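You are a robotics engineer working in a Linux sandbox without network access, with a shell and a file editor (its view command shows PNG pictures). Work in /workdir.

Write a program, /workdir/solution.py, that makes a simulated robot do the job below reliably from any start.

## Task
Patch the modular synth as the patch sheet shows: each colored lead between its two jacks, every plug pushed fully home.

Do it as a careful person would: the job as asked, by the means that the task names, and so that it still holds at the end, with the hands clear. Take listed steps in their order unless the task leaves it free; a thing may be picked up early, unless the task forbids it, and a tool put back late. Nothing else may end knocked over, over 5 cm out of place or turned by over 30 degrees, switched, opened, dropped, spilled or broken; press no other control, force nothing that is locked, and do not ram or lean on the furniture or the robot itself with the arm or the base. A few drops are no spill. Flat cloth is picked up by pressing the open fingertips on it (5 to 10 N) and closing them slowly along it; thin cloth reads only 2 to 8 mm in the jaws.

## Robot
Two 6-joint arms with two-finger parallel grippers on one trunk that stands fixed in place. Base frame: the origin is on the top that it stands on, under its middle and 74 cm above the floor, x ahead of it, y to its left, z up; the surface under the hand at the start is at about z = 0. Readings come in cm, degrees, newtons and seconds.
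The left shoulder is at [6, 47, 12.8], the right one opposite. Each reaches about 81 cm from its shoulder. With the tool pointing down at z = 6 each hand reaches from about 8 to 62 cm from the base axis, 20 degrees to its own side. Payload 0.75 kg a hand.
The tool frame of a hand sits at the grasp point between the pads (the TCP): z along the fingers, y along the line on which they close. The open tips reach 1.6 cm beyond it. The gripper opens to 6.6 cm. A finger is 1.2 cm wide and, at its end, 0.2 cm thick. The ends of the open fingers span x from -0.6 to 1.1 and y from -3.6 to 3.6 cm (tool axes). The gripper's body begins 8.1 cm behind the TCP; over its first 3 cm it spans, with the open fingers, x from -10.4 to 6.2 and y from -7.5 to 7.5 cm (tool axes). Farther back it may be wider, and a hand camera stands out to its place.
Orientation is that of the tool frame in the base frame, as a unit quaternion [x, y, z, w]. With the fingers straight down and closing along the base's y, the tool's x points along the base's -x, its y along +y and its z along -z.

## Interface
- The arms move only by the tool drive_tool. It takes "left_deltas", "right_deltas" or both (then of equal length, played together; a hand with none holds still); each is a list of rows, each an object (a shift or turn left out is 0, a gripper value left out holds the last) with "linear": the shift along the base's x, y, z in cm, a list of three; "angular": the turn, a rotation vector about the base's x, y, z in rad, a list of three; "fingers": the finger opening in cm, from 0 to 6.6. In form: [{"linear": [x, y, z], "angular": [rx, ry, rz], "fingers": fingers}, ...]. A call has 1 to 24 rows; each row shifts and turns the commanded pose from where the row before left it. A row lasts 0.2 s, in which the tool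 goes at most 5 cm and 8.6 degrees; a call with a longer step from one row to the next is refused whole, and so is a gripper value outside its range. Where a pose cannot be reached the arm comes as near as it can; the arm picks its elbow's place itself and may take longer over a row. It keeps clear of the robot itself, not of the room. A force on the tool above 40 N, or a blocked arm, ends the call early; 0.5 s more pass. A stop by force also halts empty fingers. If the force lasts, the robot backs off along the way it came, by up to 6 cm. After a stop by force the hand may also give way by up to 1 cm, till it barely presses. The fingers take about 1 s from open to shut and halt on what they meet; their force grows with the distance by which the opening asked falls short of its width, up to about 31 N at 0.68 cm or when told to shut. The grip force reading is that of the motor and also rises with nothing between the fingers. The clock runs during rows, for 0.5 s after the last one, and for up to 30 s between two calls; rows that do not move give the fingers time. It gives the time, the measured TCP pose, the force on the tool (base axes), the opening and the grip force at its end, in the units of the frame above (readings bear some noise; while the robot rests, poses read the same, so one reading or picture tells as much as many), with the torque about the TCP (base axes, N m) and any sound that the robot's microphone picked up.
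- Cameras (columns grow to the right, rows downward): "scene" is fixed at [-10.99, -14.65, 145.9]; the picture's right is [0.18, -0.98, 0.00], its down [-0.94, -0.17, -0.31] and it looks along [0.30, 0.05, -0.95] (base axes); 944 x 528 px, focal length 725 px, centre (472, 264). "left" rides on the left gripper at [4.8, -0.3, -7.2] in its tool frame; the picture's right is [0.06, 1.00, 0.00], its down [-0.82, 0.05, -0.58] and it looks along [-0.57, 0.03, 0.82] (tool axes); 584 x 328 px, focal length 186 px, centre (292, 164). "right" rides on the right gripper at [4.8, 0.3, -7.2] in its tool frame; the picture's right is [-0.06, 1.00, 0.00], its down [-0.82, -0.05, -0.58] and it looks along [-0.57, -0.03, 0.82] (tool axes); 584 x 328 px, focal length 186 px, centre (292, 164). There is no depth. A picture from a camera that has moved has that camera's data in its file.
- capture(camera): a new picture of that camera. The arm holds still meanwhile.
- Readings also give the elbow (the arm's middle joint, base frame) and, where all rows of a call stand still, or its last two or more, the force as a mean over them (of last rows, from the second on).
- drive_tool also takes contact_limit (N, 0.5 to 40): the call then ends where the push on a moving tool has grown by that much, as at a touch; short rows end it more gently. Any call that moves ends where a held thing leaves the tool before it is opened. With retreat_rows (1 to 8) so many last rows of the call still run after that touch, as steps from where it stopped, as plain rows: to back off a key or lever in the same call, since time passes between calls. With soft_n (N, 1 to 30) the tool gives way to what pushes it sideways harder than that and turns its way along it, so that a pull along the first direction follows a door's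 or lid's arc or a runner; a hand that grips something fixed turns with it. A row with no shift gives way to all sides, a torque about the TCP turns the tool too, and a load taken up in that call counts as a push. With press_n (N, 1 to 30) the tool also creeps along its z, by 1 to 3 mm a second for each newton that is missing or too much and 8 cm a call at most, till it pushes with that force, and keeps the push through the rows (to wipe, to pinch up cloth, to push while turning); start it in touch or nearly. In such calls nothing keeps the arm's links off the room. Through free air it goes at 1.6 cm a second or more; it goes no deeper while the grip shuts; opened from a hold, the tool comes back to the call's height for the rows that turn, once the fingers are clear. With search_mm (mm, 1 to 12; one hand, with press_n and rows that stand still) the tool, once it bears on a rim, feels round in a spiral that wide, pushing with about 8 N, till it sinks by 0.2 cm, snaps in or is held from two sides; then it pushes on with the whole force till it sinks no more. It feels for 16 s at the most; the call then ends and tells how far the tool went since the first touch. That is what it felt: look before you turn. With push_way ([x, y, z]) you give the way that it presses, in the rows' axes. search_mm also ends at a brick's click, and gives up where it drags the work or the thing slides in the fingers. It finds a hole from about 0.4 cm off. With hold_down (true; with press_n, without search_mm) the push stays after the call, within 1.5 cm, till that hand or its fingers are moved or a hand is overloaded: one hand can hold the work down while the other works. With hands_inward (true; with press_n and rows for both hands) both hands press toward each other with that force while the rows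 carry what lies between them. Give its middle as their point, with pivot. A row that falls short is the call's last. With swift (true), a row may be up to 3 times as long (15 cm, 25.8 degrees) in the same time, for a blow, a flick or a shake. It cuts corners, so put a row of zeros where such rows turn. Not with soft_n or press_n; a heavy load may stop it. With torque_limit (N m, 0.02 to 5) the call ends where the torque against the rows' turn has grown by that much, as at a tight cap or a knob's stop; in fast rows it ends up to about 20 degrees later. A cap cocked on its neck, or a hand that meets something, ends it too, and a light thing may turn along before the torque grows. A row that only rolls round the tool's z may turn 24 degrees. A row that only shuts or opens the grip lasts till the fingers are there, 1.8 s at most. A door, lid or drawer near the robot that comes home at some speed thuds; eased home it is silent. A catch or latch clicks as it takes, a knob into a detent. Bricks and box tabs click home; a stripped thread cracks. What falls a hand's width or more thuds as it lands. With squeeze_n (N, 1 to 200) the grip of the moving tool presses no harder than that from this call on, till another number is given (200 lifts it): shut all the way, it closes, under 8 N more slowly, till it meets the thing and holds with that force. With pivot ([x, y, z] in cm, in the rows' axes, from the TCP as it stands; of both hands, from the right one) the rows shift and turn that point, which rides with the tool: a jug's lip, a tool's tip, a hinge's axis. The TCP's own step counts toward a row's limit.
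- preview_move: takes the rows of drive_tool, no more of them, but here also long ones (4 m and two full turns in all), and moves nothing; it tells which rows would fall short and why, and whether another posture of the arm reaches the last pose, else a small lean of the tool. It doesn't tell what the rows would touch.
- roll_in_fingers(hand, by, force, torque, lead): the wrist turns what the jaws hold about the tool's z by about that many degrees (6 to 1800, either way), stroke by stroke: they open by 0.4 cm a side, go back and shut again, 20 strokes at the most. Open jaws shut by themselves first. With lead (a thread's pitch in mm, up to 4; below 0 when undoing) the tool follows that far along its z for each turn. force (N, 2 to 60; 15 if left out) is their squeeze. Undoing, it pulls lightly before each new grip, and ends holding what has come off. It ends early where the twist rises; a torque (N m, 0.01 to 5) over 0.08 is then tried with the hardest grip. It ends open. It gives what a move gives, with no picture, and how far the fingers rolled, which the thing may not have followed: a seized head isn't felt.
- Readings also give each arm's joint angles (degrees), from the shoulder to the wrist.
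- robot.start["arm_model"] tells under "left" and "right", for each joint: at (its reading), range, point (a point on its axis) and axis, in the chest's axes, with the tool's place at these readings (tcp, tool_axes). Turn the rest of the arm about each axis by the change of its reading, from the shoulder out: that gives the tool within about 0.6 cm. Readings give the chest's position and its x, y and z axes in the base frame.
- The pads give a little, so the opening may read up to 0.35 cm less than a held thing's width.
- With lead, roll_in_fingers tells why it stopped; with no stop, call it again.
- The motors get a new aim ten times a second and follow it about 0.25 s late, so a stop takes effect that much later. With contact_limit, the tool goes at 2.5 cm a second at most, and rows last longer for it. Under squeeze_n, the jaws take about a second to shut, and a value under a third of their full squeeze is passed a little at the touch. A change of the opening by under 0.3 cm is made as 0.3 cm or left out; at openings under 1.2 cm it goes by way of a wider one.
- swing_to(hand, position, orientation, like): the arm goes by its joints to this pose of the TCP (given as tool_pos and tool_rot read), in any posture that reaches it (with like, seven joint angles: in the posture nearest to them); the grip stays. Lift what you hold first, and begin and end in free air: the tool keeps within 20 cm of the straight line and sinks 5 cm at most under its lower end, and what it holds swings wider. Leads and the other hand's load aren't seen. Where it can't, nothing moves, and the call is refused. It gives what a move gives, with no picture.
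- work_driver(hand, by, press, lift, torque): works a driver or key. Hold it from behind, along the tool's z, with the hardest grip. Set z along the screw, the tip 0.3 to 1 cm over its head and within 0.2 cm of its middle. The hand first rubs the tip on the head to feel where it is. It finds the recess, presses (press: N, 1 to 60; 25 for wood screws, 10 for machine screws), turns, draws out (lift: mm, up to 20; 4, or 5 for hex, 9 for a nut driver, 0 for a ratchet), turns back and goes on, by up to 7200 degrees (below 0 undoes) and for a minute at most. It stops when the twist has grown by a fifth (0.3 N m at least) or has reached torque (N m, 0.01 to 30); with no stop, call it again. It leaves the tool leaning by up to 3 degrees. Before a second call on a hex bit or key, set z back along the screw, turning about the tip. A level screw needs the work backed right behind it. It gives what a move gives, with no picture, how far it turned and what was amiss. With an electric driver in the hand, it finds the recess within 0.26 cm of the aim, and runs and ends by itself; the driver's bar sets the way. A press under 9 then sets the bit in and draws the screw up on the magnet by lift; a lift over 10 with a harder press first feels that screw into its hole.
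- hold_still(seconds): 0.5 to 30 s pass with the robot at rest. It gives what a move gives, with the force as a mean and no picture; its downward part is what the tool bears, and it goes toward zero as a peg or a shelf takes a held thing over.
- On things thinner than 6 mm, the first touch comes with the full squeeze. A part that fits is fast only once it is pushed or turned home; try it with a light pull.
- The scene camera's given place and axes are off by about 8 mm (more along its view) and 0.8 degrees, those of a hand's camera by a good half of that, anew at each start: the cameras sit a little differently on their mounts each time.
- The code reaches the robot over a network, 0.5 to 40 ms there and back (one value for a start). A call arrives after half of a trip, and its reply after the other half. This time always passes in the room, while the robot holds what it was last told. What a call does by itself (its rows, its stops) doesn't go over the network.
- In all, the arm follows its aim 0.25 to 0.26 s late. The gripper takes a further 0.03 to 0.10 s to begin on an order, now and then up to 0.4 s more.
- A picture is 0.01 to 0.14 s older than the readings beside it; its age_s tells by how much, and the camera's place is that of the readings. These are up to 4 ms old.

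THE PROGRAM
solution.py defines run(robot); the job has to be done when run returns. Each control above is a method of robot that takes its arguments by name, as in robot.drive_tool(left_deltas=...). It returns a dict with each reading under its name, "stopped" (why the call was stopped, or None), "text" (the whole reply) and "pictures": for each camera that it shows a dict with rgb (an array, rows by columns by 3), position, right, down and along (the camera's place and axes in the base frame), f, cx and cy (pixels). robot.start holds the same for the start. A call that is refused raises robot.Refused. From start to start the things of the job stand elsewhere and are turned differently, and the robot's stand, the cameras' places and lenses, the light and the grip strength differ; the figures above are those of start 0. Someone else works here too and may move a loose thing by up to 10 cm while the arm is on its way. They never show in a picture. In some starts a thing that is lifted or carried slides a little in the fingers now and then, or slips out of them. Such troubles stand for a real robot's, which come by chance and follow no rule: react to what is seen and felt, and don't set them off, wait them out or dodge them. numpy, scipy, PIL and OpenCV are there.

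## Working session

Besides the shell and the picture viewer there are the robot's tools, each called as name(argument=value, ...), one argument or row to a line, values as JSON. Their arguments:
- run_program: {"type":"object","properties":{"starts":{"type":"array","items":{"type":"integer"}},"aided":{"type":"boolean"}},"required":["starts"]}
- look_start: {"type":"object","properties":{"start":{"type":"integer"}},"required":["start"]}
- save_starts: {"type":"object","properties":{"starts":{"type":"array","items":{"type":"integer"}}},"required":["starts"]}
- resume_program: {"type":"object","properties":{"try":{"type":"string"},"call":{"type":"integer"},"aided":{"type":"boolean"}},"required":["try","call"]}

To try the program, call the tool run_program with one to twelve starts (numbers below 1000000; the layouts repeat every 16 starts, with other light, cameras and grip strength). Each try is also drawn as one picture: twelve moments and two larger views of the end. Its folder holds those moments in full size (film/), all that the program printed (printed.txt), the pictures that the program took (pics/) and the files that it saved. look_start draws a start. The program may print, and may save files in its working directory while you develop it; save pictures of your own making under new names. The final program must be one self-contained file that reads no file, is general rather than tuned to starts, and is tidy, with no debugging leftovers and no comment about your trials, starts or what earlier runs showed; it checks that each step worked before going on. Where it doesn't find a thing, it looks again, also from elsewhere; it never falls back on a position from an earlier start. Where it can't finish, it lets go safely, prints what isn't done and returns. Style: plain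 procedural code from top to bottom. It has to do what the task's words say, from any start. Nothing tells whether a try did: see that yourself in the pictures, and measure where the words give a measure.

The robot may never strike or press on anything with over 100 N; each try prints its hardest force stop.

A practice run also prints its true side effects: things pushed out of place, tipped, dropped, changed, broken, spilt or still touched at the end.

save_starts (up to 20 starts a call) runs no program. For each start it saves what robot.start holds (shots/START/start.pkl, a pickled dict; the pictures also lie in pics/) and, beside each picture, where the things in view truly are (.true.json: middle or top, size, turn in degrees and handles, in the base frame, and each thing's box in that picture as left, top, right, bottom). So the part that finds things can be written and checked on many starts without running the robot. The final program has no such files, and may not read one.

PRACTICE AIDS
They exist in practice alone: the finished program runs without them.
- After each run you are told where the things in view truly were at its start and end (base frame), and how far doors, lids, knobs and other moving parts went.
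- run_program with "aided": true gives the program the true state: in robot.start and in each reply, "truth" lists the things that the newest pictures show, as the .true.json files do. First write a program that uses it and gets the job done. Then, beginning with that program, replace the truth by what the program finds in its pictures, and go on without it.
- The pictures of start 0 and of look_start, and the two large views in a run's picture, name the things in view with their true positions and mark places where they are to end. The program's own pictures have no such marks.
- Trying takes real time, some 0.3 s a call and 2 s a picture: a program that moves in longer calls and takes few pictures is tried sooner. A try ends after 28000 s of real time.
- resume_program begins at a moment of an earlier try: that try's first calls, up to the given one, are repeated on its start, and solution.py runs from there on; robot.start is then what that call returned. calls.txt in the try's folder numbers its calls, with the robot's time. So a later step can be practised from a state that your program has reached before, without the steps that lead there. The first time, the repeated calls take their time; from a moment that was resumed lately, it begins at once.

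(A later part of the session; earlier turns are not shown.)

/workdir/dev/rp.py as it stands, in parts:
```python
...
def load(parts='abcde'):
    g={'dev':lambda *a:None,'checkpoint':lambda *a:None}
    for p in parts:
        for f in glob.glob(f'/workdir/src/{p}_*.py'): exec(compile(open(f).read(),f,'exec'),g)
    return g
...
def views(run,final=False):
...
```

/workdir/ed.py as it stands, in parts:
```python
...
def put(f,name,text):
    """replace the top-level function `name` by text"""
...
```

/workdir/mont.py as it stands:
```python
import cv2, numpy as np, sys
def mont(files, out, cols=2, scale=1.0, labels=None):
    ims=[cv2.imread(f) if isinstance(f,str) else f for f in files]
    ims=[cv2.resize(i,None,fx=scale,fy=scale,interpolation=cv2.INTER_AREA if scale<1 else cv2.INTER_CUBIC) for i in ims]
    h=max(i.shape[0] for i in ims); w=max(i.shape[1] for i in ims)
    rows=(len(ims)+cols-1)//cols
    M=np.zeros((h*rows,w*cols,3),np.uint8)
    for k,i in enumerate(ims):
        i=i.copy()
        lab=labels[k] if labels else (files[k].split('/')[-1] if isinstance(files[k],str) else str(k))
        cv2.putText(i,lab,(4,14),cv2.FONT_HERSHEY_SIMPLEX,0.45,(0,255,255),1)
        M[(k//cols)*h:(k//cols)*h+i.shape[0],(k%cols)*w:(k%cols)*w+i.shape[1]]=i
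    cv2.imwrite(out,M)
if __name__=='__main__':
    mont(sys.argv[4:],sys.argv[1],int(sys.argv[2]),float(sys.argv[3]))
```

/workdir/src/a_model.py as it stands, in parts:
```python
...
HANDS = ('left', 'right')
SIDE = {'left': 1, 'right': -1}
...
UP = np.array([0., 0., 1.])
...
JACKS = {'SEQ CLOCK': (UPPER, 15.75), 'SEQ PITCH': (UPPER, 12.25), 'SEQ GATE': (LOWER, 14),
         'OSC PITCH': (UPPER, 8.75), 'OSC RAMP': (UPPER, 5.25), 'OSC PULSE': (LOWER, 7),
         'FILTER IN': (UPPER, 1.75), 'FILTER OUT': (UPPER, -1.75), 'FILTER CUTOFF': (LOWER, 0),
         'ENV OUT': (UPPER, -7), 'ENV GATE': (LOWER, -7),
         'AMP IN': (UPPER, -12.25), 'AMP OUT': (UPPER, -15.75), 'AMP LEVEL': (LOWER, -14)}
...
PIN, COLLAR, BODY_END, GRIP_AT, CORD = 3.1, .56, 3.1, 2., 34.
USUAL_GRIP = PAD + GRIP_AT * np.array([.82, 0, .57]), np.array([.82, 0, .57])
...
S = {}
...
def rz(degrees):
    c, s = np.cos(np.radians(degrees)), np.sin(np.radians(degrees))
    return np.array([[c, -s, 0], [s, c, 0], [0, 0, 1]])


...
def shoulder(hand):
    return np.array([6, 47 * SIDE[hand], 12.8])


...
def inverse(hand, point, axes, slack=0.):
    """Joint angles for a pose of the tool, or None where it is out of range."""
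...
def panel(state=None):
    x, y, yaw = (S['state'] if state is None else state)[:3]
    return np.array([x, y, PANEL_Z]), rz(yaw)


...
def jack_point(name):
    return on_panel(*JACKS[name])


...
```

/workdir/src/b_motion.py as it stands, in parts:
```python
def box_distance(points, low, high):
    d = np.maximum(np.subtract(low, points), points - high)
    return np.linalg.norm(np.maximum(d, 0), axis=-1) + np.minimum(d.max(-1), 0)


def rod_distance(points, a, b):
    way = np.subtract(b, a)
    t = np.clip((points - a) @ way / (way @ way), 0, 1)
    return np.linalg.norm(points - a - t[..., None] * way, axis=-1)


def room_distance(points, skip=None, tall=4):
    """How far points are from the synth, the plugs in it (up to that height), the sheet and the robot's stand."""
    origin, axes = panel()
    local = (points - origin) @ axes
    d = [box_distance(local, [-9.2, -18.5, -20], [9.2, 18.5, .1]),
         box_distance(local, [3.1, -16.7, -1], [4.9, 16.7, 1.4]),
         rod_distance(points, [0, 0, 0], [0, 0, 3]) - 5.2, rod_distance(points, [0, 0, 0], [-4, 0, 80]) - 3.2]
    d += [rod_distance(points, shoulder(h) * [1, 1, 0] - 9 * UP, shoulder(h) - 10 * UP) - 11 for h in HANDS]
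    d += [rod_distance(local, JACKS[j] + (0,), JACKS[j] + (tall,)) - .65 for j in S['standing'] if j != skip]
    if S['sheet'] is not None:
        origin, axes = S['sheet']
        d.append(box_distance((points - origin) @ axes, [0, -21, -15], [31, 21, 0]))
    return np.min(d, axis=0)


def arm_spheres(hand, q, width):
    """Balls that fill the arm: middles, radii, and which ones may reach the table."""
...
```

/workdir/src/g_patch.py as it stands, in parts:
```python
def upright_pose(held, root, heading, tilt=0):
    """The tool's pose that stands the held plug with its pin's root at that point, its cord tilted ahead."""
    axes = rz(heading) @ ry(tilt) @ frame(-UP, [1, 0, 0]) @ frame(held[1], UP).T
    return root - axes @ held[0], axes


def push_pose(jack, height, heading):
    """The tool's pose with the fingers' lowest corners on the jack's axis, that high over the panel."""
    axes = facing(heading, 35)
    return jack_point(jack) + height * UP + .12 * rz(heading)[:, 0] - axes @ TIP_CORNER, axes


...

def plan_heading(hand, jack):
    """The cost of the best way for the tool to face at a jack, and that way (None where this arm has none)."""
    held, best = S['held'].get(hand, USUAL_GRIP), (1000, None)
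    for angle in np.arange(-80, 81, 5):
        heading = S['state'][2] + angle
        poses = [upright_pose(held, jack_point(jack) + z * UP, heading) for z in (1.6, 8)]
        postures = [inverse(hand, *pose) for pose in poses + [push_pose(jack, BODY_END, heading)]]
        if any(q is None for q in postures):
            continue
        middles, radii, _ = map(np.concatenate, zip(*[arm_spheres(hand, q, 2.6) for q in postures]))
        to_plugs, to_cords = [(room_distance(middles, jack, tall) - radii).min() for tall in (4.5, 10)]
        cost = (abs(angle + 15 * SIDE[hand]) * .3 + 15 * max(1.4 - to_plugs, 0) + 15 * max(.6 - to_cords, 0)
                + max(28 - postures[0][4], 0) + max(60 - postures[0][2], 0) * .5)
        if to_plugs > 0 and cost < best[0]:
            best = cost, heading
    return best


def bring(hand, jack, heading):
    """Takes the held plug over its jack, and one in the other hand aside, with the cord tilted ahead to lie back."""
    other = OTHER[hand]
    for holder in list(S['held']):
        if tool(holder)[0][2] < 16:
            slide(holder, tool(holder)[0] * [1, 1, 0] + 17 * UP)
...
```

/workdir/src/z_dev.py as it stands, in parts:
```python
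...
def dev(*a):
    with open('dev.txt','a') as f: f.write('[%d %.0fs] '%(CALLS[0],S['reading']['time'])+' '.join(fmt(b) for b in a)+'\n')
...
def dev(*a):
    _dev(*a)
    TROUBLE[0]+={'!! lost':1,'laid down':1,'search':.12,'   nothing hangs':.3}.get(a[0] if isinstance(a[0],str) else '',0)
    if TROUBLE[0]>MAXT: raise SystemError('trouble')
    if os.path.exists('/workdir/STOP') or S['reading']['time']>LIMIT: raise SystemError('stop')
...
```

```bash
cd /workdir; cat sm.py sel.py lg.sh; python3 sm.py 028_start2 440 600 | cut -c1-220 | head -120
```

```text
import sys,re,glob
# compact story of a run: python3 sm.py run [from to]
f=sorted(glob.glob(f'runs/{sys.argv[1]}*/dev.txt'))[0]
lo,hi=(int(sys.argv[2]),int(sys.argv[3])) if len(sys.argv)>3 else (0,1e9)
line=''; last=None; pk=None
def nums(t): return [float(x) for x in re.findall(r'-?\d+\.\d*',t)]
for l in open(f):
    m=re.match(r'\[(\d+) (\d+)s\]\s+(.*)',l)
    if not m or not lo<=int(m.group(1))<=hi: continue
    t=m.group(3); w=t.split()
    if pk is not None and not t.startswith(('poke','>>')): line+=' IN' if pk<-.6 else ' miss'; pk=None
    if t.startswith('== checkpoint'):
        if line: print(line[:330])
        line='%s %ss %s'%(m.group(1),m.group(2),re.sub(r"[\[\]',]",'',t[14:].split('] [')[0]).replace('left','L').replace('right','R'))+' v%d:'%(t.split('] [')[-1].count("'")//2)
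    elif w[0]=='search': line+=' srch%s%d'%(w[2][0].upper(),t.count('left')+t.count('right')-1)
    elif w[0]=='pick': line+=' pick'+w[1][0].upper()+('(none)' if t.endswith('None') else '')
    elif w[0] in('far','near') and nums(t)[-1]<.76: line+=' %s!%.2f'%(w[0],nums(t)[-1])
    elif t.startswith('in hand'): n=nums(t); line+=' [%s %.0f%s]'%(w[2][0].upper(),n[3],' z%.1f q%.1f'%(n[2],n[5]) if n[5]<.8 or abs(n[2]-1.1)>.65 else '')
    elif w[0]=='poke': pk=nums(t)[2]
    elif w[0]=='nothing': line+=' 0'
    elif w[0]=='hanging': line+='h' if line.endswith('h') else ' h'
    elif w[0]=='dangle': line+=' D'+('(none)' if 'None' in t else '')
    elif w[0]=='heading' and 'None' in t: line+=' noheading'
    elif w[0]=='together' and nums(t)[0]<.8: line+=' tog%.1f'%nums(t)[0]
    elif w[0]=='home': line+=' home:%s'%w[-1]
    elif w[0]=='laid': line+=' LAY'+w[2][0].upper()
    elif w[0]=='!!': line+=' '+' '.join(w[1:3]).upper()
    elif w[0]=='>>' and t!=">> ['heard: snap']": line+=' <'+('left-tool' if 'left the tool' in t else re.sub(r"[\[\]']",'',t[3:])[:50])+'>'
print(line[:330])
# python3 sel.py cols scale run:call,call ...   (any camera) -> v/m.png
import sys,glob,os,pickle,cv2
from mont import mont
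ims=[];labs=[]
for spec in sys.argv[3:]:
    run,calls=spec.split(':'); d=glob.glob(f'/workdir/runs/{run}*')[0]
    L=pickle.load(open(d+'/log.pkl','rb'))
    files=[f for f in sorted(glob.glob(d+'/pics/*.png'),key=lambda f:int(os.path.basename(f).split('_')[0])) if '/000_' not in f]
    files=files[:len(L)] if L[0]['call']<6 else files[-len(L):]
    for c in calls.split(','):
        a,b=(c.split('-')*2)[:2]
        sel=[(e,f) for e,f in zip(L,files) if int(a)<=e['call']<=int(b)] or [min(zip(L,files),key=lambda x:abs(x[0]['call']-int(a)))]
        for e,f in sel:
            i=(255*(cv2.imread(f)/255.)**.75).astype('u1')
            if e['cam']=='scene': i=i[110:438,190:774]
            ims.append(i); labs.append('%s %d %s'%(run[-7:],e['call'],e['cam']))
mont(ims,'/workdir/v/m.png',int(sys.argv[1]),float(sys.argv[2]),labs)
# usage: sh lg.sh run [from to] [extra patterns to drop]
f=$(ls -d /workdir/runs/$1*/dev.txt | head -1)
awk -v a=${2:-0} -v b=${3:-99999} '{n=substr($1,2)+0; if(n>=a&&n<=b) print}' $f | grep -v "\]  *\(${4:-approach\|poke\|bear\|far\|near\|gripped\|track\|hanging\|together\|heading}\)" | cut -c1-${W:-140}
 IN
465 579s blue R v1: [R 31] IN [R 33] IN [R 35] IN [R 38] miss [R 34]
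```

```bash
cd /workdir; sh lg.sh 028_start2 465 560 NOTHING | head -80; python3 sel.py 3 0.9 028_start2:465-505
```

```text
[465 579s] == checkpoint blue ['right'] ['AMP IN']
[465 579s] heading right AMP IN 22.80
[470 587s]       track False 10 0.82 [-0.02  0.   -0.03] [ 0.01  0.02 -0.04]
[472 589s]       track False 10 0.77 [-0.04  0.02 -0.01] [ 0.01 -0.    0.09]
[474 590s]       track False 6 0.76 [-0.03 -0.02 -0.03] [-0.01 -0.01  0.12]
[476 592s]       track False 5 0.70 [-0.02 -0.03 -0.03] [0.01 0.02 0.07]
[476 592s]    in hand right [-0.01 -0.03  0.97] 30.55 0.01 1.00 1.25
[481 597s]       track False 8 0.74 [-0.03 -0.02 -0.05] [-0.06 -0.03  0.11]
[481 597s]    approach [0.04 0.03 0.  ] [0.03 0.01 0.05]
[481 597s]    poke [0.01 0.03 0.27] (0.60 0.90 2.40)
[482 598s]    poke [-0.04 -0.02  0.02] (0.70 -0.20 2.70)
[483 599s]    poke [-0.03  0.03 -0.19] (0.40 1.40 3.40)
[484 600s]    poke [ 0.06  0.09 -0.36] (0.90 0.20 4.30)
[485 601s]    poke [ 0.12  0.11 -0.59] (0.50 1.20 3.30)
[486 603s]    poke [ 0.13  0.07 -1.05] (1.40 -0.20 4.20)
[487 604s]    poke [ 0.13  0.1  -1.2 ] (-1.70 -2.20 5.90)
[488 605s]    poke [ 0.1   0.12 -1.46] (-2.70 -2.60 6.20)
[489 606s]    poke [ 0.14  0.09 -1.77] (-1.50 -2.90 6.70)
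[490 606s]       track False 6 0.73 [-0.03 -0.    0.01] [0.14 0.02 0.04]
[490 606s]    stands AMP IN [-0.09  0.03  2.55] [ 0.03  0.02 -1.  ] 0.07
[493 610s]       track False 11 0.81 [-0.34  0.03 -0.03] [-0.04  0.1  -0.59]
[495 612s]       track False 7 0.77 [-0.32  0.03 -0.02] [-0.03  0.06 -0.49]
[497 613s]       track False 6 0.77 [-0.27  0.02  0.01] [ 0.02  0.02 -0.44]
[499 615s]       track False 4 0.69 [-0.27 -0.   -0.05] [ 0.07 -0.   -0.41]
[499 615s]    in hand right [-0.   -0.03  1.07] 32.75 0.01 1.00 1.25
[504 620s]       track False 8 0.74 [-0.28  0.06  0.03] [ 0.11 -0.09 -0.45]
[504 620s]    approach [0.27 0.12 0.  ] [ 0.24  0.01 -0.05]
[509 625s]       track False 8 0.75 [-0.3   0.06  0.01] [ 0.07 -0.01 -0.38]
[509 625s]    approach [ 0.12 -0.01  0.  ] [ 0.28  0.01 -0.02]
[509 625s]    poke [-0.16 -0.01  0.39] (-0.80 0.20 1.30)
[510 626s]    poke [-0.14 -0.1   0.08] (0.40 -0.10 2.40)
[511 627s]    poke [-0.11 -0.   -0.1 ] (-0.90 0.60 2.80)
[512 628s]    poke [-0.11 -0.01 -0.41] (-0.80 1.30 3.80)
[513 630s]    poke [-0.08  0.05 -0.66] (-1.00 0.90 2.80)
[514 631s]    poke [-0.1   0.06 -0.87] (0.20 0.80 3.00)
[515 632s]    poke [-0.05  0.06 -1.23] (-4.20 -2.70 6.90)
[516 633s]    poke [-0.07  0.04 -1.55] (-3.80 -3.00 5.40)
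[517 634s]    poke [-0.03  0.07 -1.68] (-3.10 -2.00 6.40)
[518 634s]       track False 8 0.74 [-0.27  0.02  0.  ] [ 0.1  -0.07 -0.43]
[518 634s]    stands AMP IN [0.05 0.04 1.83] [-0.   -0.04 -1.  ] 0.04
[521 638s]       track False 10 0.82 [-0.32  0.04 -0.05] [-0.06  0.11 -0.56]
[523 640s]       track False 8 0.80 [-0.27  0.   -0.01] [-0.04  0.06 -0.58]
[525 641s]       track False 8 0.77 [-0.29  0.04 -0.03] [ 0.05  0.1  -0.4 ]
[527 643s]       track False 5 0.69 [-0.25  0.02 -0.01] [ 0.03 -0.06 -0.36]
[527 643s]    in hand right [ 0.04 -0.03  1.04] 34.99 0.02 1.00 1.25
[532 648s]       track False 8 0.76 [-0.27  0.01  0.  ] [ 0.02 -0.01 -0.44]
[532 648s]    approach [0.21 0.02 0.  ] [ 0.24  0.07 -0.01]
[537 653s]       track False 8 0.75 [-0.25  0.05  0.  ] [-0.   -0.05 -0.43]
[537 653s]    approach [0.02 0.13 0.  ] [ 0.22  0.03 -0.01]
[542 658s]       track False 8 0.77 [-0.25  0.04 -0.01] [ 0.04 -0.   -0.45]
[542 658s]    approach [ 0.22 -0.13  0.  ] [0.23 0.04 0.01]
[547 662s]       track False 8 0.77 [-0.23  0.04  0.  ] [ 0.06  0.   -0.48]
[547 662s]    approach [-0.06  0.16  0.  ] [ 0.21  0.04 -0.  ]
[552 667s]       track False 8 0.76 [-0.25  0.06  0.03] [ 0.06 -0.07 -0.34]
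[552 667s]    approach [0.08 0.03 0.  ] [ 0.23  0.   -0.05]
[552 667s]    poke [-0.15  0.03  0.43] (0.40 0.50 1.80)
[553 669s]    poke [-0.19  0.    0.1 ] (0.10 -0.40 1.40)
[554 670s]    poke [-0.17 -0.01 -0.07] (-0.40 1.10 2.20)
[555 671s]    poke [-0.07  0.04 -0.14] (-0.30 0.20 3.00)
[556 672s]    poke [ 0.05  0.13 -0.29] (1.60 1.50 4.00)
[557 673s]    poke [ 0.05  0.09 -0.74] (1.70 1.30 3.90)
[558 674s]    poke [ 0.09  0.14 -0.84] (2.20 2.50 3.70)
[559 676s]    poke [ 0.09  0.14 -1.19] (0.00 -0.40 5.30)
[560 677s]    poke [ 0.06  0.18 -1.52] (-2.00 -1.30 6.70)
```

View /workdir/v/m.png

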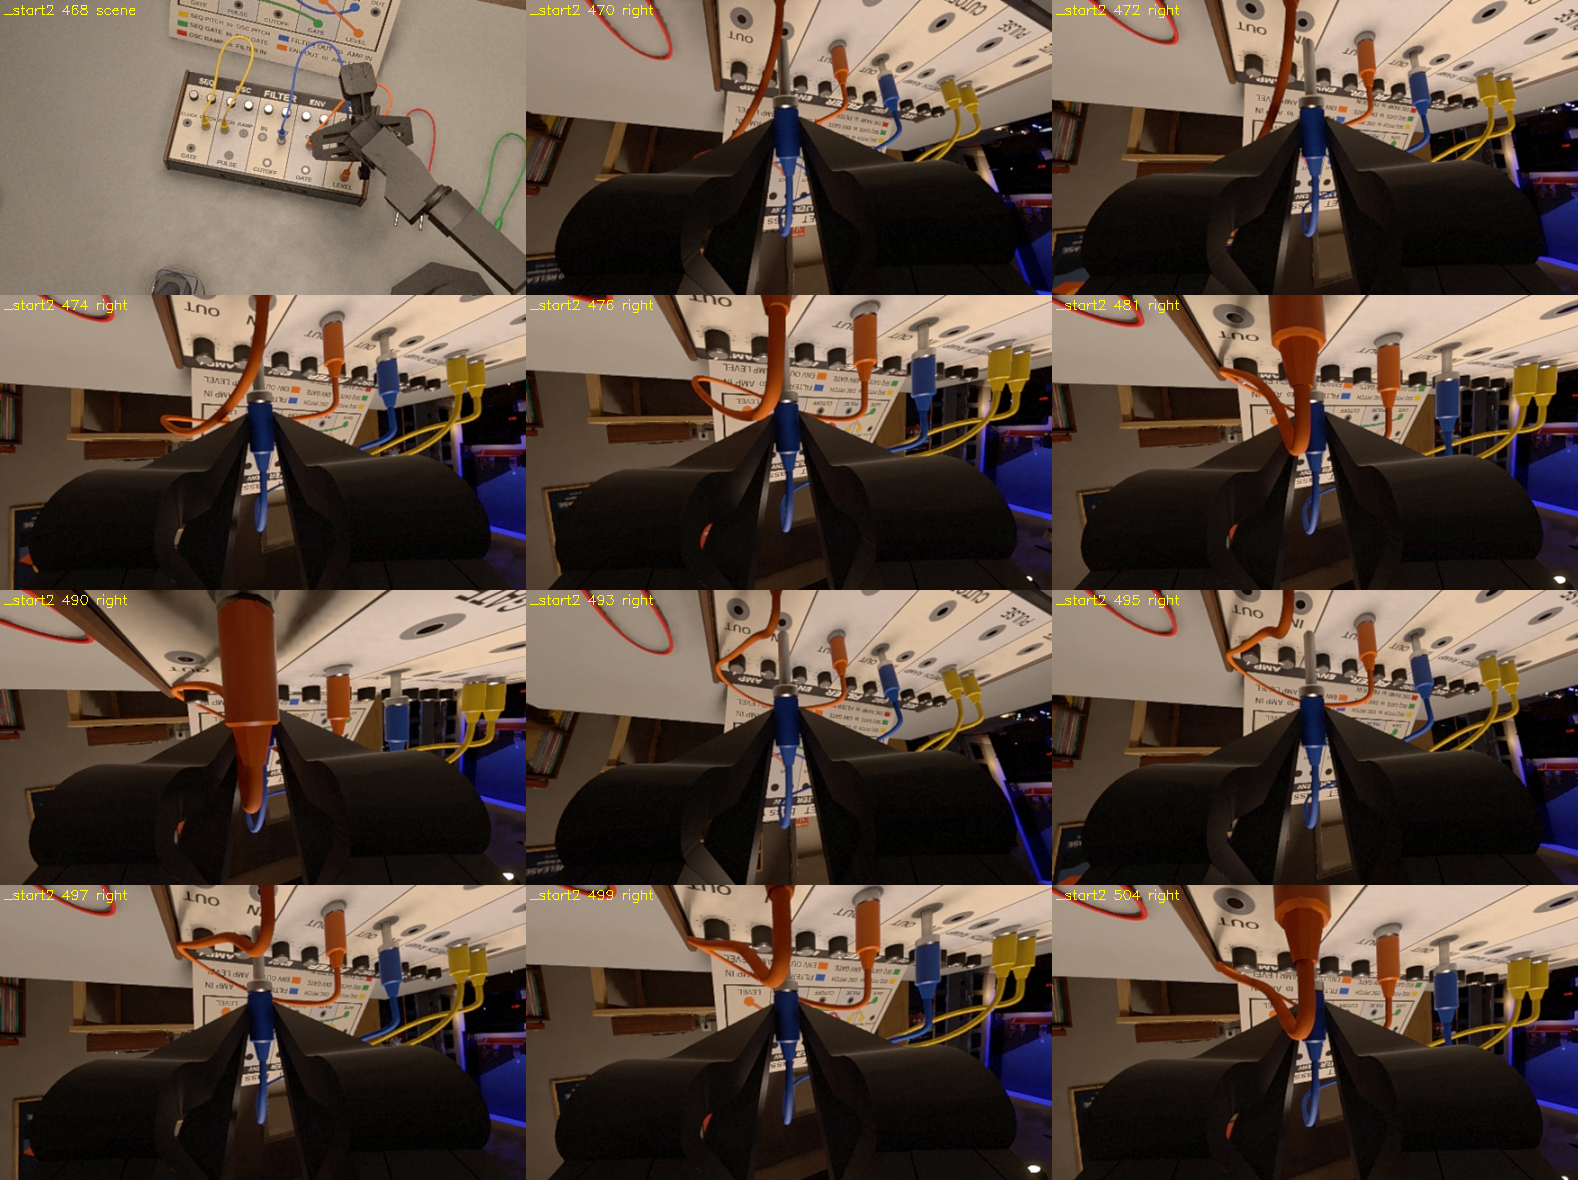

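```bash
cd /workdir; cat t37.py; cat ed.py; cat dev/rp.py | head -60; ls runs | tail -30
```

```text
from dev.rp import *
import json,itertools,functools,time
V=list(views('012_start0',True))
S['state'][3:]=0
S['held']={}; S['sheet']=None; S['colour']=None
P={'blue': ['FILTER OUT', 'AMP IN'],'yellow': ['SEQ PITCH', 'OSC PITCH'], 'red': ['OSC RAMP', 'FILTER IN'], 'orange': ['ENV OUT', 'AMP LEVEL'], 'green': ['SEQ GATE', 'ENV GATE']}
for k in range(16):
    T=json.load(open(glob.glob(f'/workdir/shots/{k}/pics/*scene.true.json')[0]))['things']
    y=[t for t in T if 'synth' in t['name']][0]
    S['state'][:3]=[*y['centre'][:2],y['yaw']+90]
    @functools.lru_cache(None)
    def cost(c,done):
        S['standing']={j:d for d in done|{c} for j in P[d]}
        out=[]
        for h,j in zip(HANDS,P[c]):
            S['dbg']=(0,0,0,0); r=plan_heading(h,j); out.append((r[0],)+S['dbg'])
        return out
    def total(o): return sum(x[0]**2 for i,c in enumerate(o) for x in cost(c,frozenset(o[:i])))
    t=time.time(); best=min(itertools.permutations(P),key=total)
    for o in (tuple(P),best):
        print('%2d %5.1f %3.0f'%(k,*S['state'][1:3]),' '.join(c[0]+' '+' '.join('%2.0f/%3d/%4.1f'%(x[0],x[1],x[3]) for x in cost(c,frozenset(o[:i]))) for i,c in enumerate(o)),'%.0f'%total(o)**.5)
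print(time.time()-t)
def sub(f,a,b,n=1):
    f='/workdir/src/'+f+'.py'
    s=open(f).read(); assert s.count(a)>=1,(f,a); assert n!=1 or s.count(a)==1,(f,a,s.count(a)); open(f,'w').write(s.replace(a,b))
def put(f,name,text):
    """replace the top-level function `name` by text"""
    import re
    f='/workdir/src/'+f+'.py'
    s=open(f).read(); a=s.index('def '+name+'(')
    m=re.search(r'\n\n\n(?=\S)',s[a:]); b=a+m.start()+1 if m else len(s)
    text=text.strip('\n')
    s=s[:a]+text+'\n'+s[b:] if text else (s[:a]+s[b+2:] if m else s[:a].rstrip('\n')+'\n')
    open(f,'w').write(s)
import sys, glob, pickle, os
sys.path.insert(0,'/workdir')
from mont import mont
def load(parts='abcde'):
    g={'dev':lambda *a:None,'checkpoint':lambda *a:None}
    for p in parts:
        for f in glob.glob(f'/workdir/src/{p}_*.py'): exec(compile(open(f).read(),f,'exec'),g)
    return g
globals().update(load('abcdefg'))
np.set_printoptions(suppress=True,precision=2,linewidth=220)
def views(run,final=False):
    d=glob.glob(f'/workdir/runs/{run}*')[0]
    L=pickle.load(open(d+'/log.pkl','rb'))
    files=[f for f in sorted(glob.glob(d+'/pics/*.png'),key=lambda f:int(os.path.basename(f).split('_')[0])) if '/000_' not in f][-len(L):]
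    cks=sorted(glob.glob(d+'/ck/*.pkl'))
    sy=[t for e in L for t in e['truth'] or [] if t['name']=='modular synth']
    if cks: S.update(pickle.load(open(cks[-1],'rb')))
    if sy: S['tsy']=sy[0]
    for e,f in zip(L,files):
        assert e['cam'] in os.path.basename(f),(e['cam'],f)
        if e['cam']=='scene': continue
        S.update(state=L[-1]['state'] if final else e['state'],mount=e['mount'],reading=e['reading'],standing=e['standing']); S.update({k:e[k] for k in ('held','white','colour','sheet') if e.get(k) is not None or k=='sheet' and k in e})
        h=e['cam']; v={k:e['pic'][k] for k in ('f','cx','cy')}
        v.update(rgb=cv2.imread(f)[...,::-1].copy(),hand=h,read=read_joints(h),width=opening(h),truth=e['truth'],call=e['call'],file=f,log=e); v['pose']=camera(h,v['read'])
        yield v
def truths(v,sy=None):
    T=v['truth'] or []
    for t in T:
        if t['name']=='modular synth': S['tsy']=t
    sy=S['tsy']; out=[]
    for t in T:
        if t['name'].endswith(' plug'):
            c=np.array(t['centre'])+[S['state'][0]-sy['centre'][0],S['state'][1]-sy['centre'][1],0]
            out.append((t['name'][:-5],c,rz(t['yaw']-90)[:,0],t['tilt']))
    return out
S['white']={h:np.array([1.15,1,.86],'f4') for h in HANDS}
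def draw_plug(v,plug,scale=4,half=None,gamma=.7):
    root,way=plug; c=project(v,root-.3*way); d=np.linalg.norm(root-v['pose'][0])
    half=half or int(4.6*v['f']/max((root-v['pose'][0])@v['pose'][1][:,2],3))
    sc=400/(2*half)
    M=np.array([[sc,0,200-sc*c[0]],[0,sc,200-sc*c[1]]])
    im=cv2.warpAffine((255*(v['rgb'][...,::-1]/255.)**gamma).astype('u1'),M,(400,400),flags=cv2.INTER_CUBIC)
    sight=v['pose'][0]-root+1.9*way; tw=unit(sight-way*(sight@way)); ax=np.array([way,np.cross(tw,way),tw])
    for p in project(v,root+OUTLINE[0].reshape(-1,3)@ax):
        q=M@[*p,1]; cv2.circle(im,(int(q[0]*16),int(q[1]*16)),14,(0,255,0),-1,cv2.LINE_AA,4)
    return im
011_start9
012_start0
012_start14
012_start3
012_start5
013_start0
013_start3
014_start0
015_start0
016_start0
017_start0
018_start0
019_start0
020_start0
021_start0
022_start0
023_start0
023_start3
024_start21
024_start3
025_start0
025_start5
026_start15
026_start2
026_start3
026_start4
027_start15
027_start2
028_start15
028_start2
```

```bash
cd /workdir; python3 sm.py 028_start15; python3 sel.py 4 0.68 028_start15:262-350
```

```text
32 43s orange  v2: srchL0 srchL0 srchR0 srchR0 srchL2 pickL [L 35]
66 101s orange L v2: D hh pickR [R 32]
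85 133s orange L R v2: [L 36] IN
115 167s orange R v1: [R 34] IN
142 198s orange  v0: home:-0.00 home:-0.04
184 247s blue  v2: srchL2 pickL [L 30]
199 266s blue L v2: D hh pickR [R 35]
219 298s blue L R v2: [L 30] IN
264 346s blue R v1: [R 32] IN [R 35] IN [R 39] IN
364 450s blue  v0: home:None
388 473s blue  v1: pickL [L 46 z0.3 q1.0]
405 493s blue L v2: D D <stopped in row 9 (left hand): the force on the too> D <stopped in row 9 (left hand): the force on the too> D <stopped in row 10 (left hand): the force on the to> D <stopped in row 11 (left hand): the force on the to> D <stopped in row 9 (left hand): the force on the too> D <stopped in row 10 (left hand):
417 521s blue  v2: srchL2 pickL pickL [L 35]
434 538s blue L v2: D <left-tool> LOST LEFT
439 552s blue  v2: srchL0 srchL0 srchL0 srchL0 srchL0 srchR0 srchR0 srchL0 srchL0 srchR2 pickR <heard: pop> [R 45]
494 617s blue R v2: D hh pickL [L 37]
513 648s blue R L v2: tog-1.1 tog0.5 [R 44] [R 45] LAYR
```

View /workdir/v/m.png

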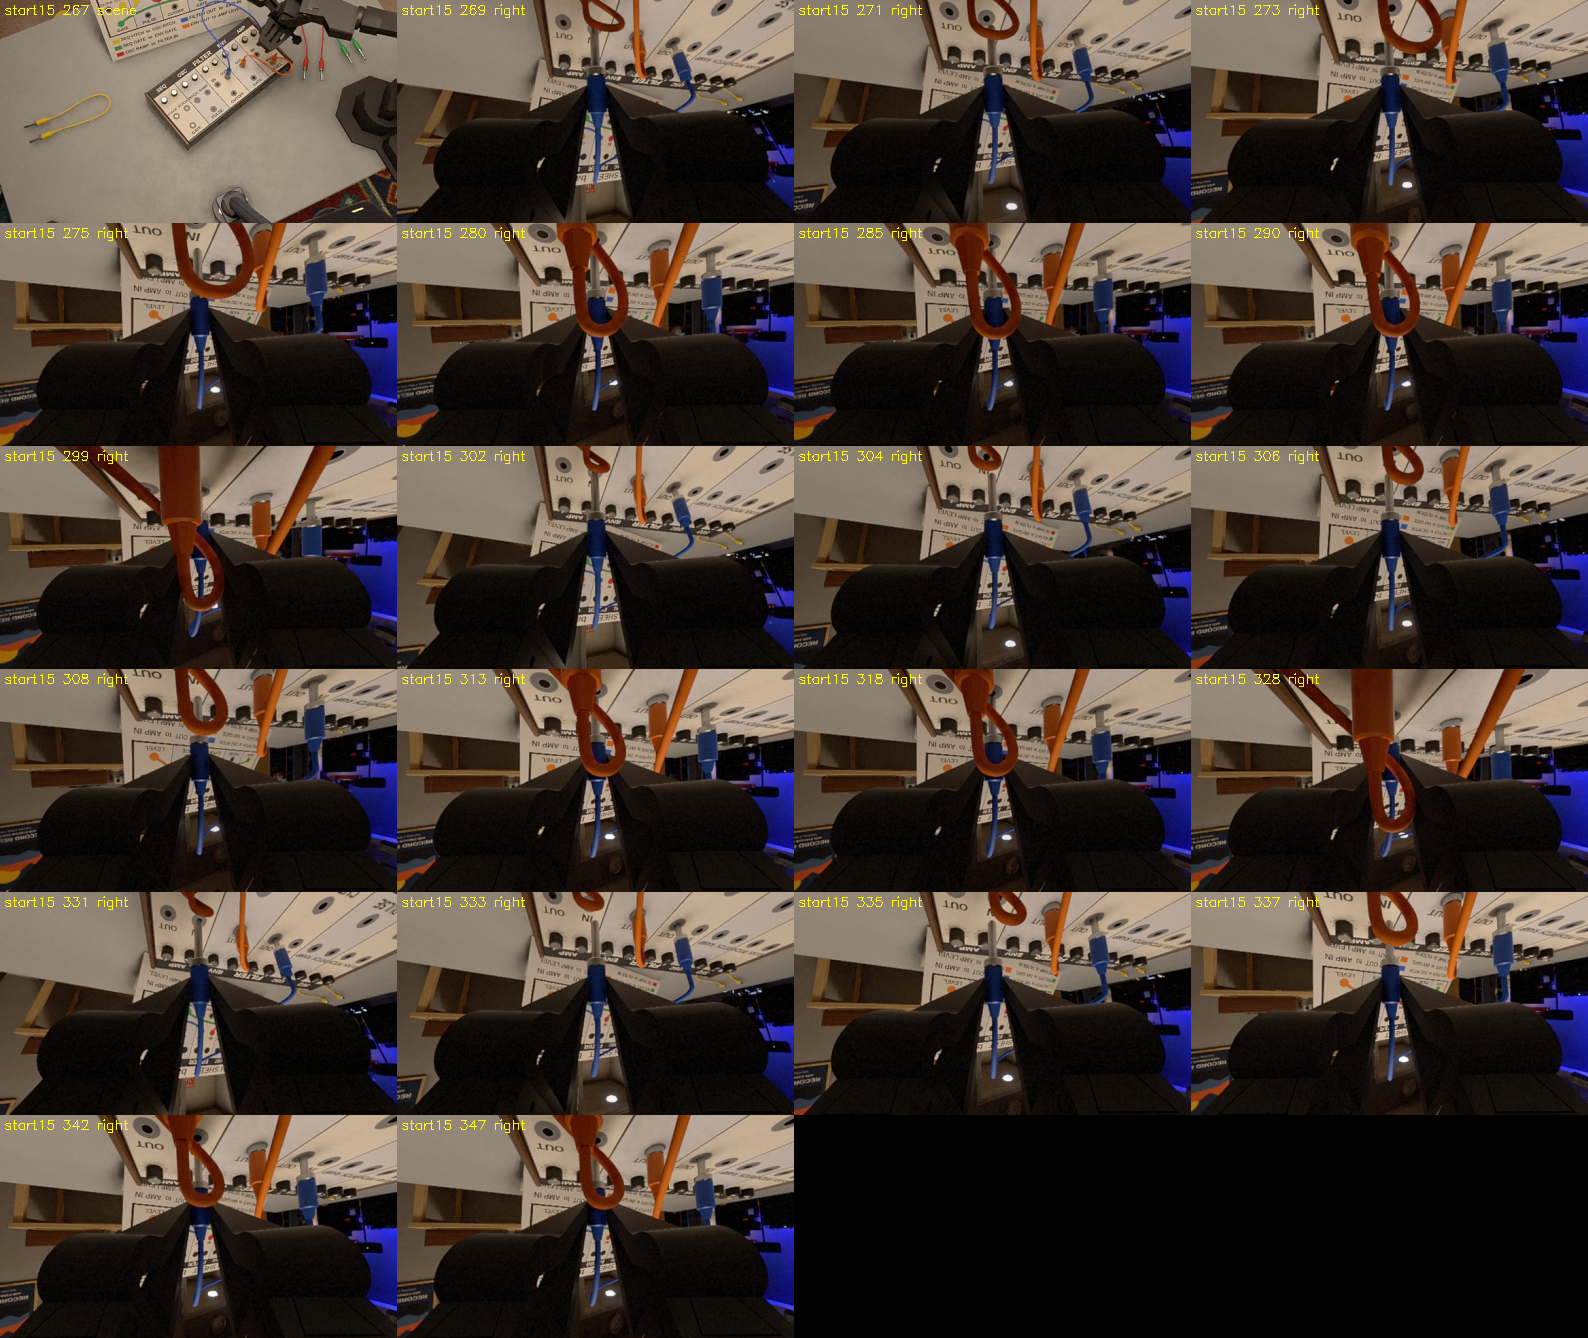

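```bash
cd /workdir; cat > t47.py <<'E'
from dev.rp import *
import json,itertools,functools,time
V=list(views('012_start0',True))
S['state'][3:]=0
S['held']={}; S['sheet']=None; S['colour']=None
def table(hand,jack):
    held=USUAL_GRIP; out=[]
    for angle in np.arange(-80, 81, 10):
        heading = S['state'][2] + angle
        poses = [upright_pose(held, jack_point(jack) + z * UP, heading) for z in (1.6, 8)]
        postures = [inverse(hand, *pose) for pose in poses + [push_pose(jack, BODY_END, heading)]]
        if any(q is None for q in postures): continue
        middles, radii, _ = map(np.concatenate, zip(*[arm_spheres(hand, q, 2.6) for q in postures]))
        to_plugs, to_cords = [(room_distance(middles, jack, tall) - radii).min() for tall in (4.5, 10)]
        oth=np.array([jack_point(j) for j in S['standing'] if j!=jack]).reshape(-1,3)
        sight=min(rod_distance(oth,jack_point(jack),jack_point(jack)-13*rz(heading)[:,0]),default=9)
        out.append('%d:p%.1f c%.1f s%.1f e%d w%d'%(angle,to_plugs,to_cords,sight,postures[0][2],postures[0][4]))
    print('   ',hand,jack,' | '.join(out))
for k in range(16):
    T=json.load(open(glob.glob(f'/workdir/shots/{k}/pics/*scene.true.json')[0]))['things']
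    y=[t for t in T if 'synth' in t['name']][0]
    S['state'][:3]=[*y['centre'][:2],y['yaw']+90]
    print(k,S['state'][:3])
    if k not in (1,2,6,13,15): continue
    S['standing']={j:'x' for j in ('FILTER OUT','AMP IN')}
    table('left','ENV OUT')
    S['standing']={j:'x' for j in ('FILTER OUT','ENV OUT','AMP LEVEL')}
    table('right','AMP IN')
E
python3 t47.py
```

```text
0 [ 31.3  -9.3 -10. ]
1 [32.5 -9.1  0. ]
    left ENV OUT -80:p0.7 c-0.1 s0.9 e73 w19 | -70:p0.1 c-0.8 s1.8 e74 w12 | -60:p-0.2 c-1.4 s2.6 e74 w16 | -50:p-0.2 c-1.4 s3.4 e70 w25 | -40:p0.2 c-0.7 s4.0 e64 w37 | -30:p0.8 c0.1 s4.5 e55 w49 | -20:p1.4 c0.9 s4.9 e40 w62
    right AMP IN -80:p-0.8 c-1.9 s0.9 e83 w109 | -70:p0.1 c-1.8 s1.8 e89 w103 | -60:p-0.2 c-2.5 s2.6 e95 w97 | -50:p-0.2 c-1.5 s3.4 e102 w91 | -40:p0.2 c-0.7 s4.0 e109 w84 | -30:p0.1 c-0.8 s3.8 e116 w77 | -20:p-0.3 c-1.5 s3.2 e122 w70 | -10:p-0.3 c-1.7 s2.5 e129 w63 | 0:p0.0 c-0.9 s1.8 e135 w54 | 10:p0.6 c-0.1 s0.9 e141 w45 | 20:p1.2 c0.8 s0.1 e145 w35 | 30:p0.7 c0.1 s0.8 e149 w24 | 60:p-0.3 c-1.6 s3.1 e149 w23 | 70:p0.1 c-0.9 s3.7 e145 w34 | 80:p0.6 c-0.1 s4.2 e141 w45
2 [ 31.7 -10.1   2. ]
    left ENV OUT -80:p0.7 c-0.1 s0.9 e71 w17 | -70:p0.1 c-0.8 s1.8 e72 w14 | -60:p-0.2 c-1.4 s2.6 e70 w19 | -50:p-0.2 c-1.4 s3.4 e66 w29 | -40:p0.2 c-0.7 s4.0 e59 w41 | -30:p0.8 c0.1 s4.5 e47 w53
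    right AMP IN -80:p-0.8 c-1.9 s0.9 e87 w107 | -70:p0.1 c-1.8 s1.8 e93 w101 | -60:p-0.2 c-2.5 s2.6 e100 w95 | -50:p-0.2 c-1.5 s3.4 e106 w89 | -40:p0.2 c-0.7 s4.0 e113 w82 | -30:p0.1 c-0.8 s3.8 e120 w75 | -20:p-0.3 c-1.5 s3.2 e126 w68 | -10:p-0.3 c-1.7 s2.5 e132 w61 | 0:p0.0 c-0.9 s1.8 e138 w53 | 10:p0.6 c-0.1 s0.9 e144 w43 | 20:p1.2 c0.8 s0.1 e148 w33 | 30:p0.7 c0.1 s0.8 e151 w21 | 50:p-0.3 c-1.6 s2.4 e152 w15 | 60:p-0.3 c-1.6 s3.1 e150 w27 | 70:p0.1 c-0.9 s3.7 e146 w38 | 80:p0.6 c-0.1 s4.2 e141 w48
3 [33.5  8.1  4. ]
4 [30.3  6.1 -4. ]
5 [ 30.2  -6.3 -16. ]
6 [ 31.7 -11.6 -11. ]
    left ENV OUT -80:p0.7 c-0.1 s0.9 e64 w29 | -70:p0.1 c-0.8 s1.8 e68 w19 | -60:p-0.2 c-1.4 s2.6 e70 w14 | -50:p-0.2 c-1.4 s3.4 e69 w18 | -40:p0.2 c-0.7 s4.0 e65 w28 | -30:p0.8 c0.1 s4.5 e58 w40 | -20:p1.4 c0.9 s4.9 e47 w52
    right AMP IN -80:p-0.8 c-1.9 s0.9 e87 w112 | -70:p0.1 c-1.8 s1.8 e92 w107 | -60:p-0.2 c-2.5 s2.6 e97 w102 | -50:p-0.2 c-1.5 s3.4 e103 w97 | -40:p0.2 c-0.7 s4.0 e109 w91 | -30:p0.1 c-0.8 s3.8 e115 w85 | -20:p-0.3 c-1.5 s3.2 e121 w79 | -10:p-0.3 c-1.7 s2.5 e128 w73 | 0:p0.0 c-0.9 s1.7 e134 w66 | 10:p0.6 c-0.1 s0.9 e140 w59 | 20:p1.2 c0.8 s0.1 e146 w50 | 30:p0.7 c0.1 s0.8 e150 w41 | 40:p0.1 c-0.7 s1.6 e154 w29 | 50:p-0.3 c-1.6 s2.4 e157 w15 | 70:p0.1 c-0.9 s3.7 e156 w21 | 80:p0.6 c-0.1 s4.2 e153 w34
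7 [29.6  1.5  9. ]
8 [ 30.5  -6.4 -15. ]
9 [30.  -0.4  1. ]
10 [ 30.3   0.7 -13. ]
11 [31.4 -5.5  0. ]
12 [33.6  0.7 -4. ]
13 [ 31.1 -10.4  -1. ]
    left ENV OUT -80:p0.7 c-0.1 s0.9 e71 w19 | -70:p0.1 c-0.8 s1.8 e72 w13 | -60:p-0.2 c-1.4 s2.6 e71 w17 | -50:p-0.2 c-1.4 s3.4 e68 w27 | -40:p0.2 c-0.7 s4.0 e61 w38 | -30:p0.8 c0.1 s4.5 e51 w50
    right AMP IN -80:p-0.8 c-1.9 s0.9 e88 w108 | -70:p0.1 c-1.8 s1.8 e94 w103 | -60:p-0.2 c-2.5 s2.6 e100 w97 | -50:p-0.2 c-1.5 s3.4 e106 w91 | -40:p0.2 c-0.7 s4.0 e112 w85 | -30:p0.1 c-0.8 s3.8 e119 w78 | -20:p-0.3 c-1.5 s3.2 e125 w72 | -10:p-0.3 c-1.7 s2.5 e132 w64 | 0:p0.0 c-0.9 s1.8 e138 w57 | 10:p0.6 c-0.1 s0.9 e143 w48 | 20:p1.2 c0.8 s0.1 e148 w38 | 30:p0.7 c0.1 s0.8 e152 w27 | 40:p0.1 c-0.7 s1.6 e154 w14 | 60:p-0.3 c-1.6 s3.1 e153 w22 | 70:p0.1 c-0.9 s3.7 e150 w34 | 80:p0.6 c-0.1 s4.2 e145 w45
14 [32.8 -3.2 -4. ]
15 [ 31.5 -11.5  14. ]
    left ENV OUT -80:p0.7 c-0.1 s0.9 e65 w17 | -70:p0.1 c-0.8 s1.8 e62 w23 | -60:p-0.2 c-1.4 s2.6 e57 w33 | -50:p-0.2 c-1.4 s3.4 e48 w45
    right AMP IN -80:p-0.8 c-1.9 s0.9 e95 w98 | -70:p0.1 c-1.8 s1.8 e102 w91 | -60:p-0.2 c-2.5 s2.6 e108 w85 | -50:p-0.2 c-1.5 s3.4 e115 w78 | -40:p0.2 c-0.7 s4.0 e122 w71 | -30:p0.1 c-0.8 s3.8 e128 w63 | -20:p-0.3 c-1.5 s3.2 e135 w55 | -10:p-0.3 c-1.7 s2.5 e140 w47 | 0:p0.0 c-0.9 s1.7 e145 w37 | 10:p0.6 c-0.1 s0.9 e148 w25 | 20:p1.2 c0.8 s0.1 e151 w14 | 40:p0.1 c-0.7 s1.6 e149 w22 | 50:p-0.3 c-1.6 s2.4 e146 w33 | 60:p-0.3 c-1.6 s3.1 e142 w44 | 70:p0.1 c-0.9 s3.7 e136 w53 | 80:p0.6 c-0.1 s4.2 e130 w61
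```

```bash
cd /workdir; cp -r src old/src_028; python3 - <<'E'
from ed import *
put('b_motion','room_distance','''
def room_distance(points, skip=None, cords=False):
    """How far points are from the synth, the plugs in it (and their cords), the sheet and the robot's stand."""
    origin, axes = panel()
    local = (points - origin) @ axes
    d = [box_distance(local, [-9.2, -18.5, -20], [9.2, 18.5, .1]),
         box_distance(local, [3.1, -16.7, -1], [4.9, 16.7, 1.4]),
         rod_distance(points, [0, 0, 0], [0, 0, 3]) - 5.2, rod_distance(points, [0, 0, 0], [-4, 0, 80]) - 3.2]
    d += [rod_distance(points, shoulder(h) * [1, 1, 0] - 9 * UP, shoulder(h) - 10 * UP) - 11 for h in HANDS]
    for jack in S['standing'].keys() - {skip}:
        top = np.r_[JACKS[jack], 3.3 if S['home'].get(jack) else 4.5]
        d.append(rod_distance(local, top * [1, 1, 0], top) - .65)
        if cords:
            d += [rod_distance(local, top, top + end) - .4 for end in ([0, 0, 5], [5, 0, 6])]
    if S['sheet'] is not None:
        origin, axes = S['sheet']
        d.append(box_distance((points - origin) @ axes, [0, -21, -15], [31, 21, 0]))
    return np.min(d, axis=0)
''') if 0 else None
s=open('src/a_model.py').read()+open('src/b_motion.py').read()
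import re
print([f for f in ('a_model','b_motion') if 'def room_distance' in open('src/%s.py'%f).read()])
E
grep -n "room_distance" src/[a-h]*.py
```

```text
['b_motion']
src/b_motion.py:14:def room_distance(points, skip=None, tall=4):
src/b_motion.py:54:    gap = (np.min([room_distance(middles, skip), middles[:, 2] + 10 * low * ends, apart], axis=0) - radii).min()
src/b_motion.py:59:        gap = min([gap, room_distance(tip[None], skip)[0], tip[2] + 10 * low]
src/d_plugs.py:168:            and room_distance(middle[None])[0] > -.3
src/g_patch.py:32:        to_plugs, to_cords = [(room_distance(middles, jack, tall) - radii).min() for tall in (4.5, 10)]
```

```bash
cd /workdir; python3 - <<'E'
from ed import *
put('b_motion','room_distance','''
def room_distance(points, skip=None, cords=False):
    """How far points are from the synth, the plugs in it (and their cords), the sheet and the robot's stand."""
    origin, axes = panel()
    local = (points - origin) @ axes
    d = [box_distance(local, [-9.2, -18.5, -20], [9.2, 18.5, .1]),
         box_distance(local, [3.1, -16.7, -1], [4.9, 16.7, 1.4]),
         rod_distance(points, [0, 0, 0], [0, 0, 3]) - 5.2, rod_distance(points, [0, 0, 0], [-4, 0, 80]) - 3.2]
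    d += [rod_distance(points, shoulder(h) * [1, 1, 0] - 9 * UP, shoulder(h) - 10 * UP) - 11 for h in HANDS]
    for jack in S['standing'].keys() - {skip}:
        top = np.r_[JACKS[jack], 3.4 if S['home'].get(jack) else 4.5]
        d.append(rod_distance(local, top * [1, 1, 0], top) - .65)
        d += [rod_distance(local, top, top + [ahead, 0, 6]) - .65 for ahead in (0, 5) if cords]
    if S['sheet'] is not None:
        origin, axes = S['sheet']
        d.append(box_distance((points - origin) @ axes, [0, -21, -15], [31, 21, 0]))
    return np.min(d, axis=0)
''')
put('g_patch','plan_heading','''
def plan_heading(hand, jack):
    """The cost of the best way for the tool to face at a jack, and that way (None where this arm has none).

    The hand has to keep off the other plugs, and its camera has to see past them.
    """
    held, best = S['held'].get(hand, USUAL_GRIP), (1000, None)
    others = np.reshape([jack_point(j) for j in S['standing'] if j != jack], (-1, 3))
    for angle in np.arange(-80, 81, 5):
        heading = S['state'][2] + angle
        poses = [upright_pose(held, jack_point(jack) + z * UP, heading) for z in (1.6, 8)]
        postures = [inverse(hand, *pose) for pose in poses + [push_pose(jack, BODY_END, heading)]]
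        if any(q is None for q in postures):
            continue
        middles, radii, _ = map(np.concatenate, zip(*[arm_spheres(hand, q, 2.6) for q in postures]))
        to_plugs, to_cords = [(room_distance(middles, jack, cords) - radii).min() for cords in (False, True)]
        sight = rod_distance(others, jack_point(jack), jack_point(jack) - 13 * rz(heading)[:, 0]).min(initial=9)
        cost = (abs(angle + 15 * SIDE[hand]) * .3 + 15 * max(1.4 - to_plugs, 0) + 15 * max(.6 - to_cords, 0)
                + 30 * max(2.6 - sight, 0) + max(28 - postures[0][4], 0) + max(60 - postures[0][2], 0) * .5)
        if to_plugs > 0 and cost < best[0]:
            best = cost, heading
    return best
''')
E
cat > t37.py <<'E'
from dev.rp import *
import json,itertools,functools,time
V=list(views('012_start0',True))
S['state'][3:]=0
S['held']={}; S['sheet']=None; S['colour']=None
P={'blue': ['FILTER OUT', 'AMP IN'],'yellow': ['SEQ PITCH', 'OSC PITCH'], 'red': ['OSC RAMP', 'FILTER IN'], 'orange': ['ENV OUT', 'AMP LEVEL'], 'green': ['SEQ GATE', 'ENV GATE']}
for k in range(16):
    T=json.load(open(glob.glob(f'/workdir/shots/{k}/pics/*scene.true.json')[0]))['things']
    y=[t for t in T if 'synth' in t['name']][0]
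    S['state'][:3]=[*y['centre'][:2],y['yaw']+90]
    @functools.lru_cache(None)
    def cost(c,done):
        S['standing']={j:d for d in done|{c} for j in P[d]}
        S['home']={j:True for d in done for j in P[d]}
        return [plan_heading(h,j) for h,j in zip(HANDS,P[c])]
    def total(o): return sum(max(x[0]-17,0) for i,c in enumerate(o) for x in cost(c,frozenset(o[:i])))
    t=time.time(); best=min(itertools.permutations(P),key=total)
    for o in dict.fromkeys((tuple(P),best)):
        print('%2d %5.1f %3.0f'%(k,*S['state'][1:3]),' '.join(c[0].upper()+' '+' '.join('%2.0f/%3d'%(x[0],x[1]-S['state'][2] if x[1] is not None else 999) for x in cost(c,frozenset(o[:i]))) for i,c in enumerate(o)),' = %.0f'%total(o))
print(time.time()-t)
E
python3 t37.py
```

```text
 0  -9.3 -10 B  0/-15  0/ 15 Y  9/-15  9/ 15 R 14/ -5 14/  5 O  3/-20  0/ 15 G  0/-15  0/ 15  = 0
 1  -9.1   0 B  0/-15  0/ 15 Y  9/-15  9/ 15 R 14/ -5 14/  5 O 10/-25  0/ 15 G  0/-15  0/ 15  = 0
 2 -10.1   2 B  2/-20  0/ 15 Y  9/-15  9/ 15 R 14/ -5 14/  5 O 14/-25  0/ 15 G  0/-15  0/ 15  = 0
 3   8.1   4 B  0/-15  0/ 15 Y  9/-15 10/ 35 R 14/ -5 14/  5 O  0/-15  0/ 15 G  0/-15  0/ 15  = 0
 4   6.1  -4 B  0/-15  0/ 15 Y  9/-15 10/ 35 R 14/ -5 15/  5 O  0/-15  0/ 15 G  0/-15  0/ 15  = 0
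 5  -6.3 -16 B  0/-15  0/ 15 Y  9/-15  9/ 15 R 14/ -5 14/  5 O  0/-15  0/ 15 G  0/-15  0/ 15  = 0
 6 -11.6 -11 B  0/-15  0/ 15 Y  9/-15  9/ 15 R 14/ -5 14/  5 O  8/-25  0/ 15 G  0/-15  0/ 15  = 0
 7   1.5   9 B  0/-15  0/ 15 Y  9/-15  9/ 15 R 14/ -5 14/  5 O  0/-15  0/ 15 G  0/-15  0/ 15  = 0
 8  -6.4 -15 B  0/-15  0/ 15 Y  9/-15  9/ 15 R 14/ -5 14/  5 O  0/-15  0/ 15 G  0/-15  0/ 15  = 0
 9  -0.4   1 B  0/-15  0/ 15 Y  9/-15  9/ 15 R 14/ -5 14/  5 O  0/-15  0/ 15 G  0/-15  0/ 15  = 0
10   0.7 -13 B  0/-15  0/ 15 Y  9/-15  9/ 25 R 14/ -5 14/  5 O  0/-15  0/ 15 G  0/-15  0/ 15  = 0
11  -5.5   0 B  0/-15  0/ 15 Y  9/-15  9/ 15 R 14/ -5 14/  5 O  2/-20  0/ 15 G  0/-15  0/ 15  = 0
12   0.7  -4 B  0/-15  0/ 15 Y  9/-15  9/ 15 R 14/ -5 14/  5 O  0/-15  0/ 15 G  0/-15  0/ 15  = 0
13 -10.4  -1 B  1/-15  0/ 15 Y  9/-15  9/ 15 R 14/ -5 14/  5 O 12/-25  0/ 15 G  0/-15  0/ 15  = 0
14  -3.2  -4 B  0/-15  0/ 15 Y  9/-15  9/ 15 R 14/ -5 14/  5 O  0/-15  0/ 15 G  0/-15  0/ 15  = 0
15 -11.5  14 B  7/-35  3/  5 Y  9/-15  9/ 15 R 17/-10 14/  5 O 50/-45  2/ 10 G  4/-30  0/ 15  = 33
15 -11.5  14 O 15/-60  2/ 10 B  7/-35 34/-35 R  9/-15 14/  5 Y  9/-15 14/  5 G  4/-30  0/ 15  = 17
5.52598237991333
```

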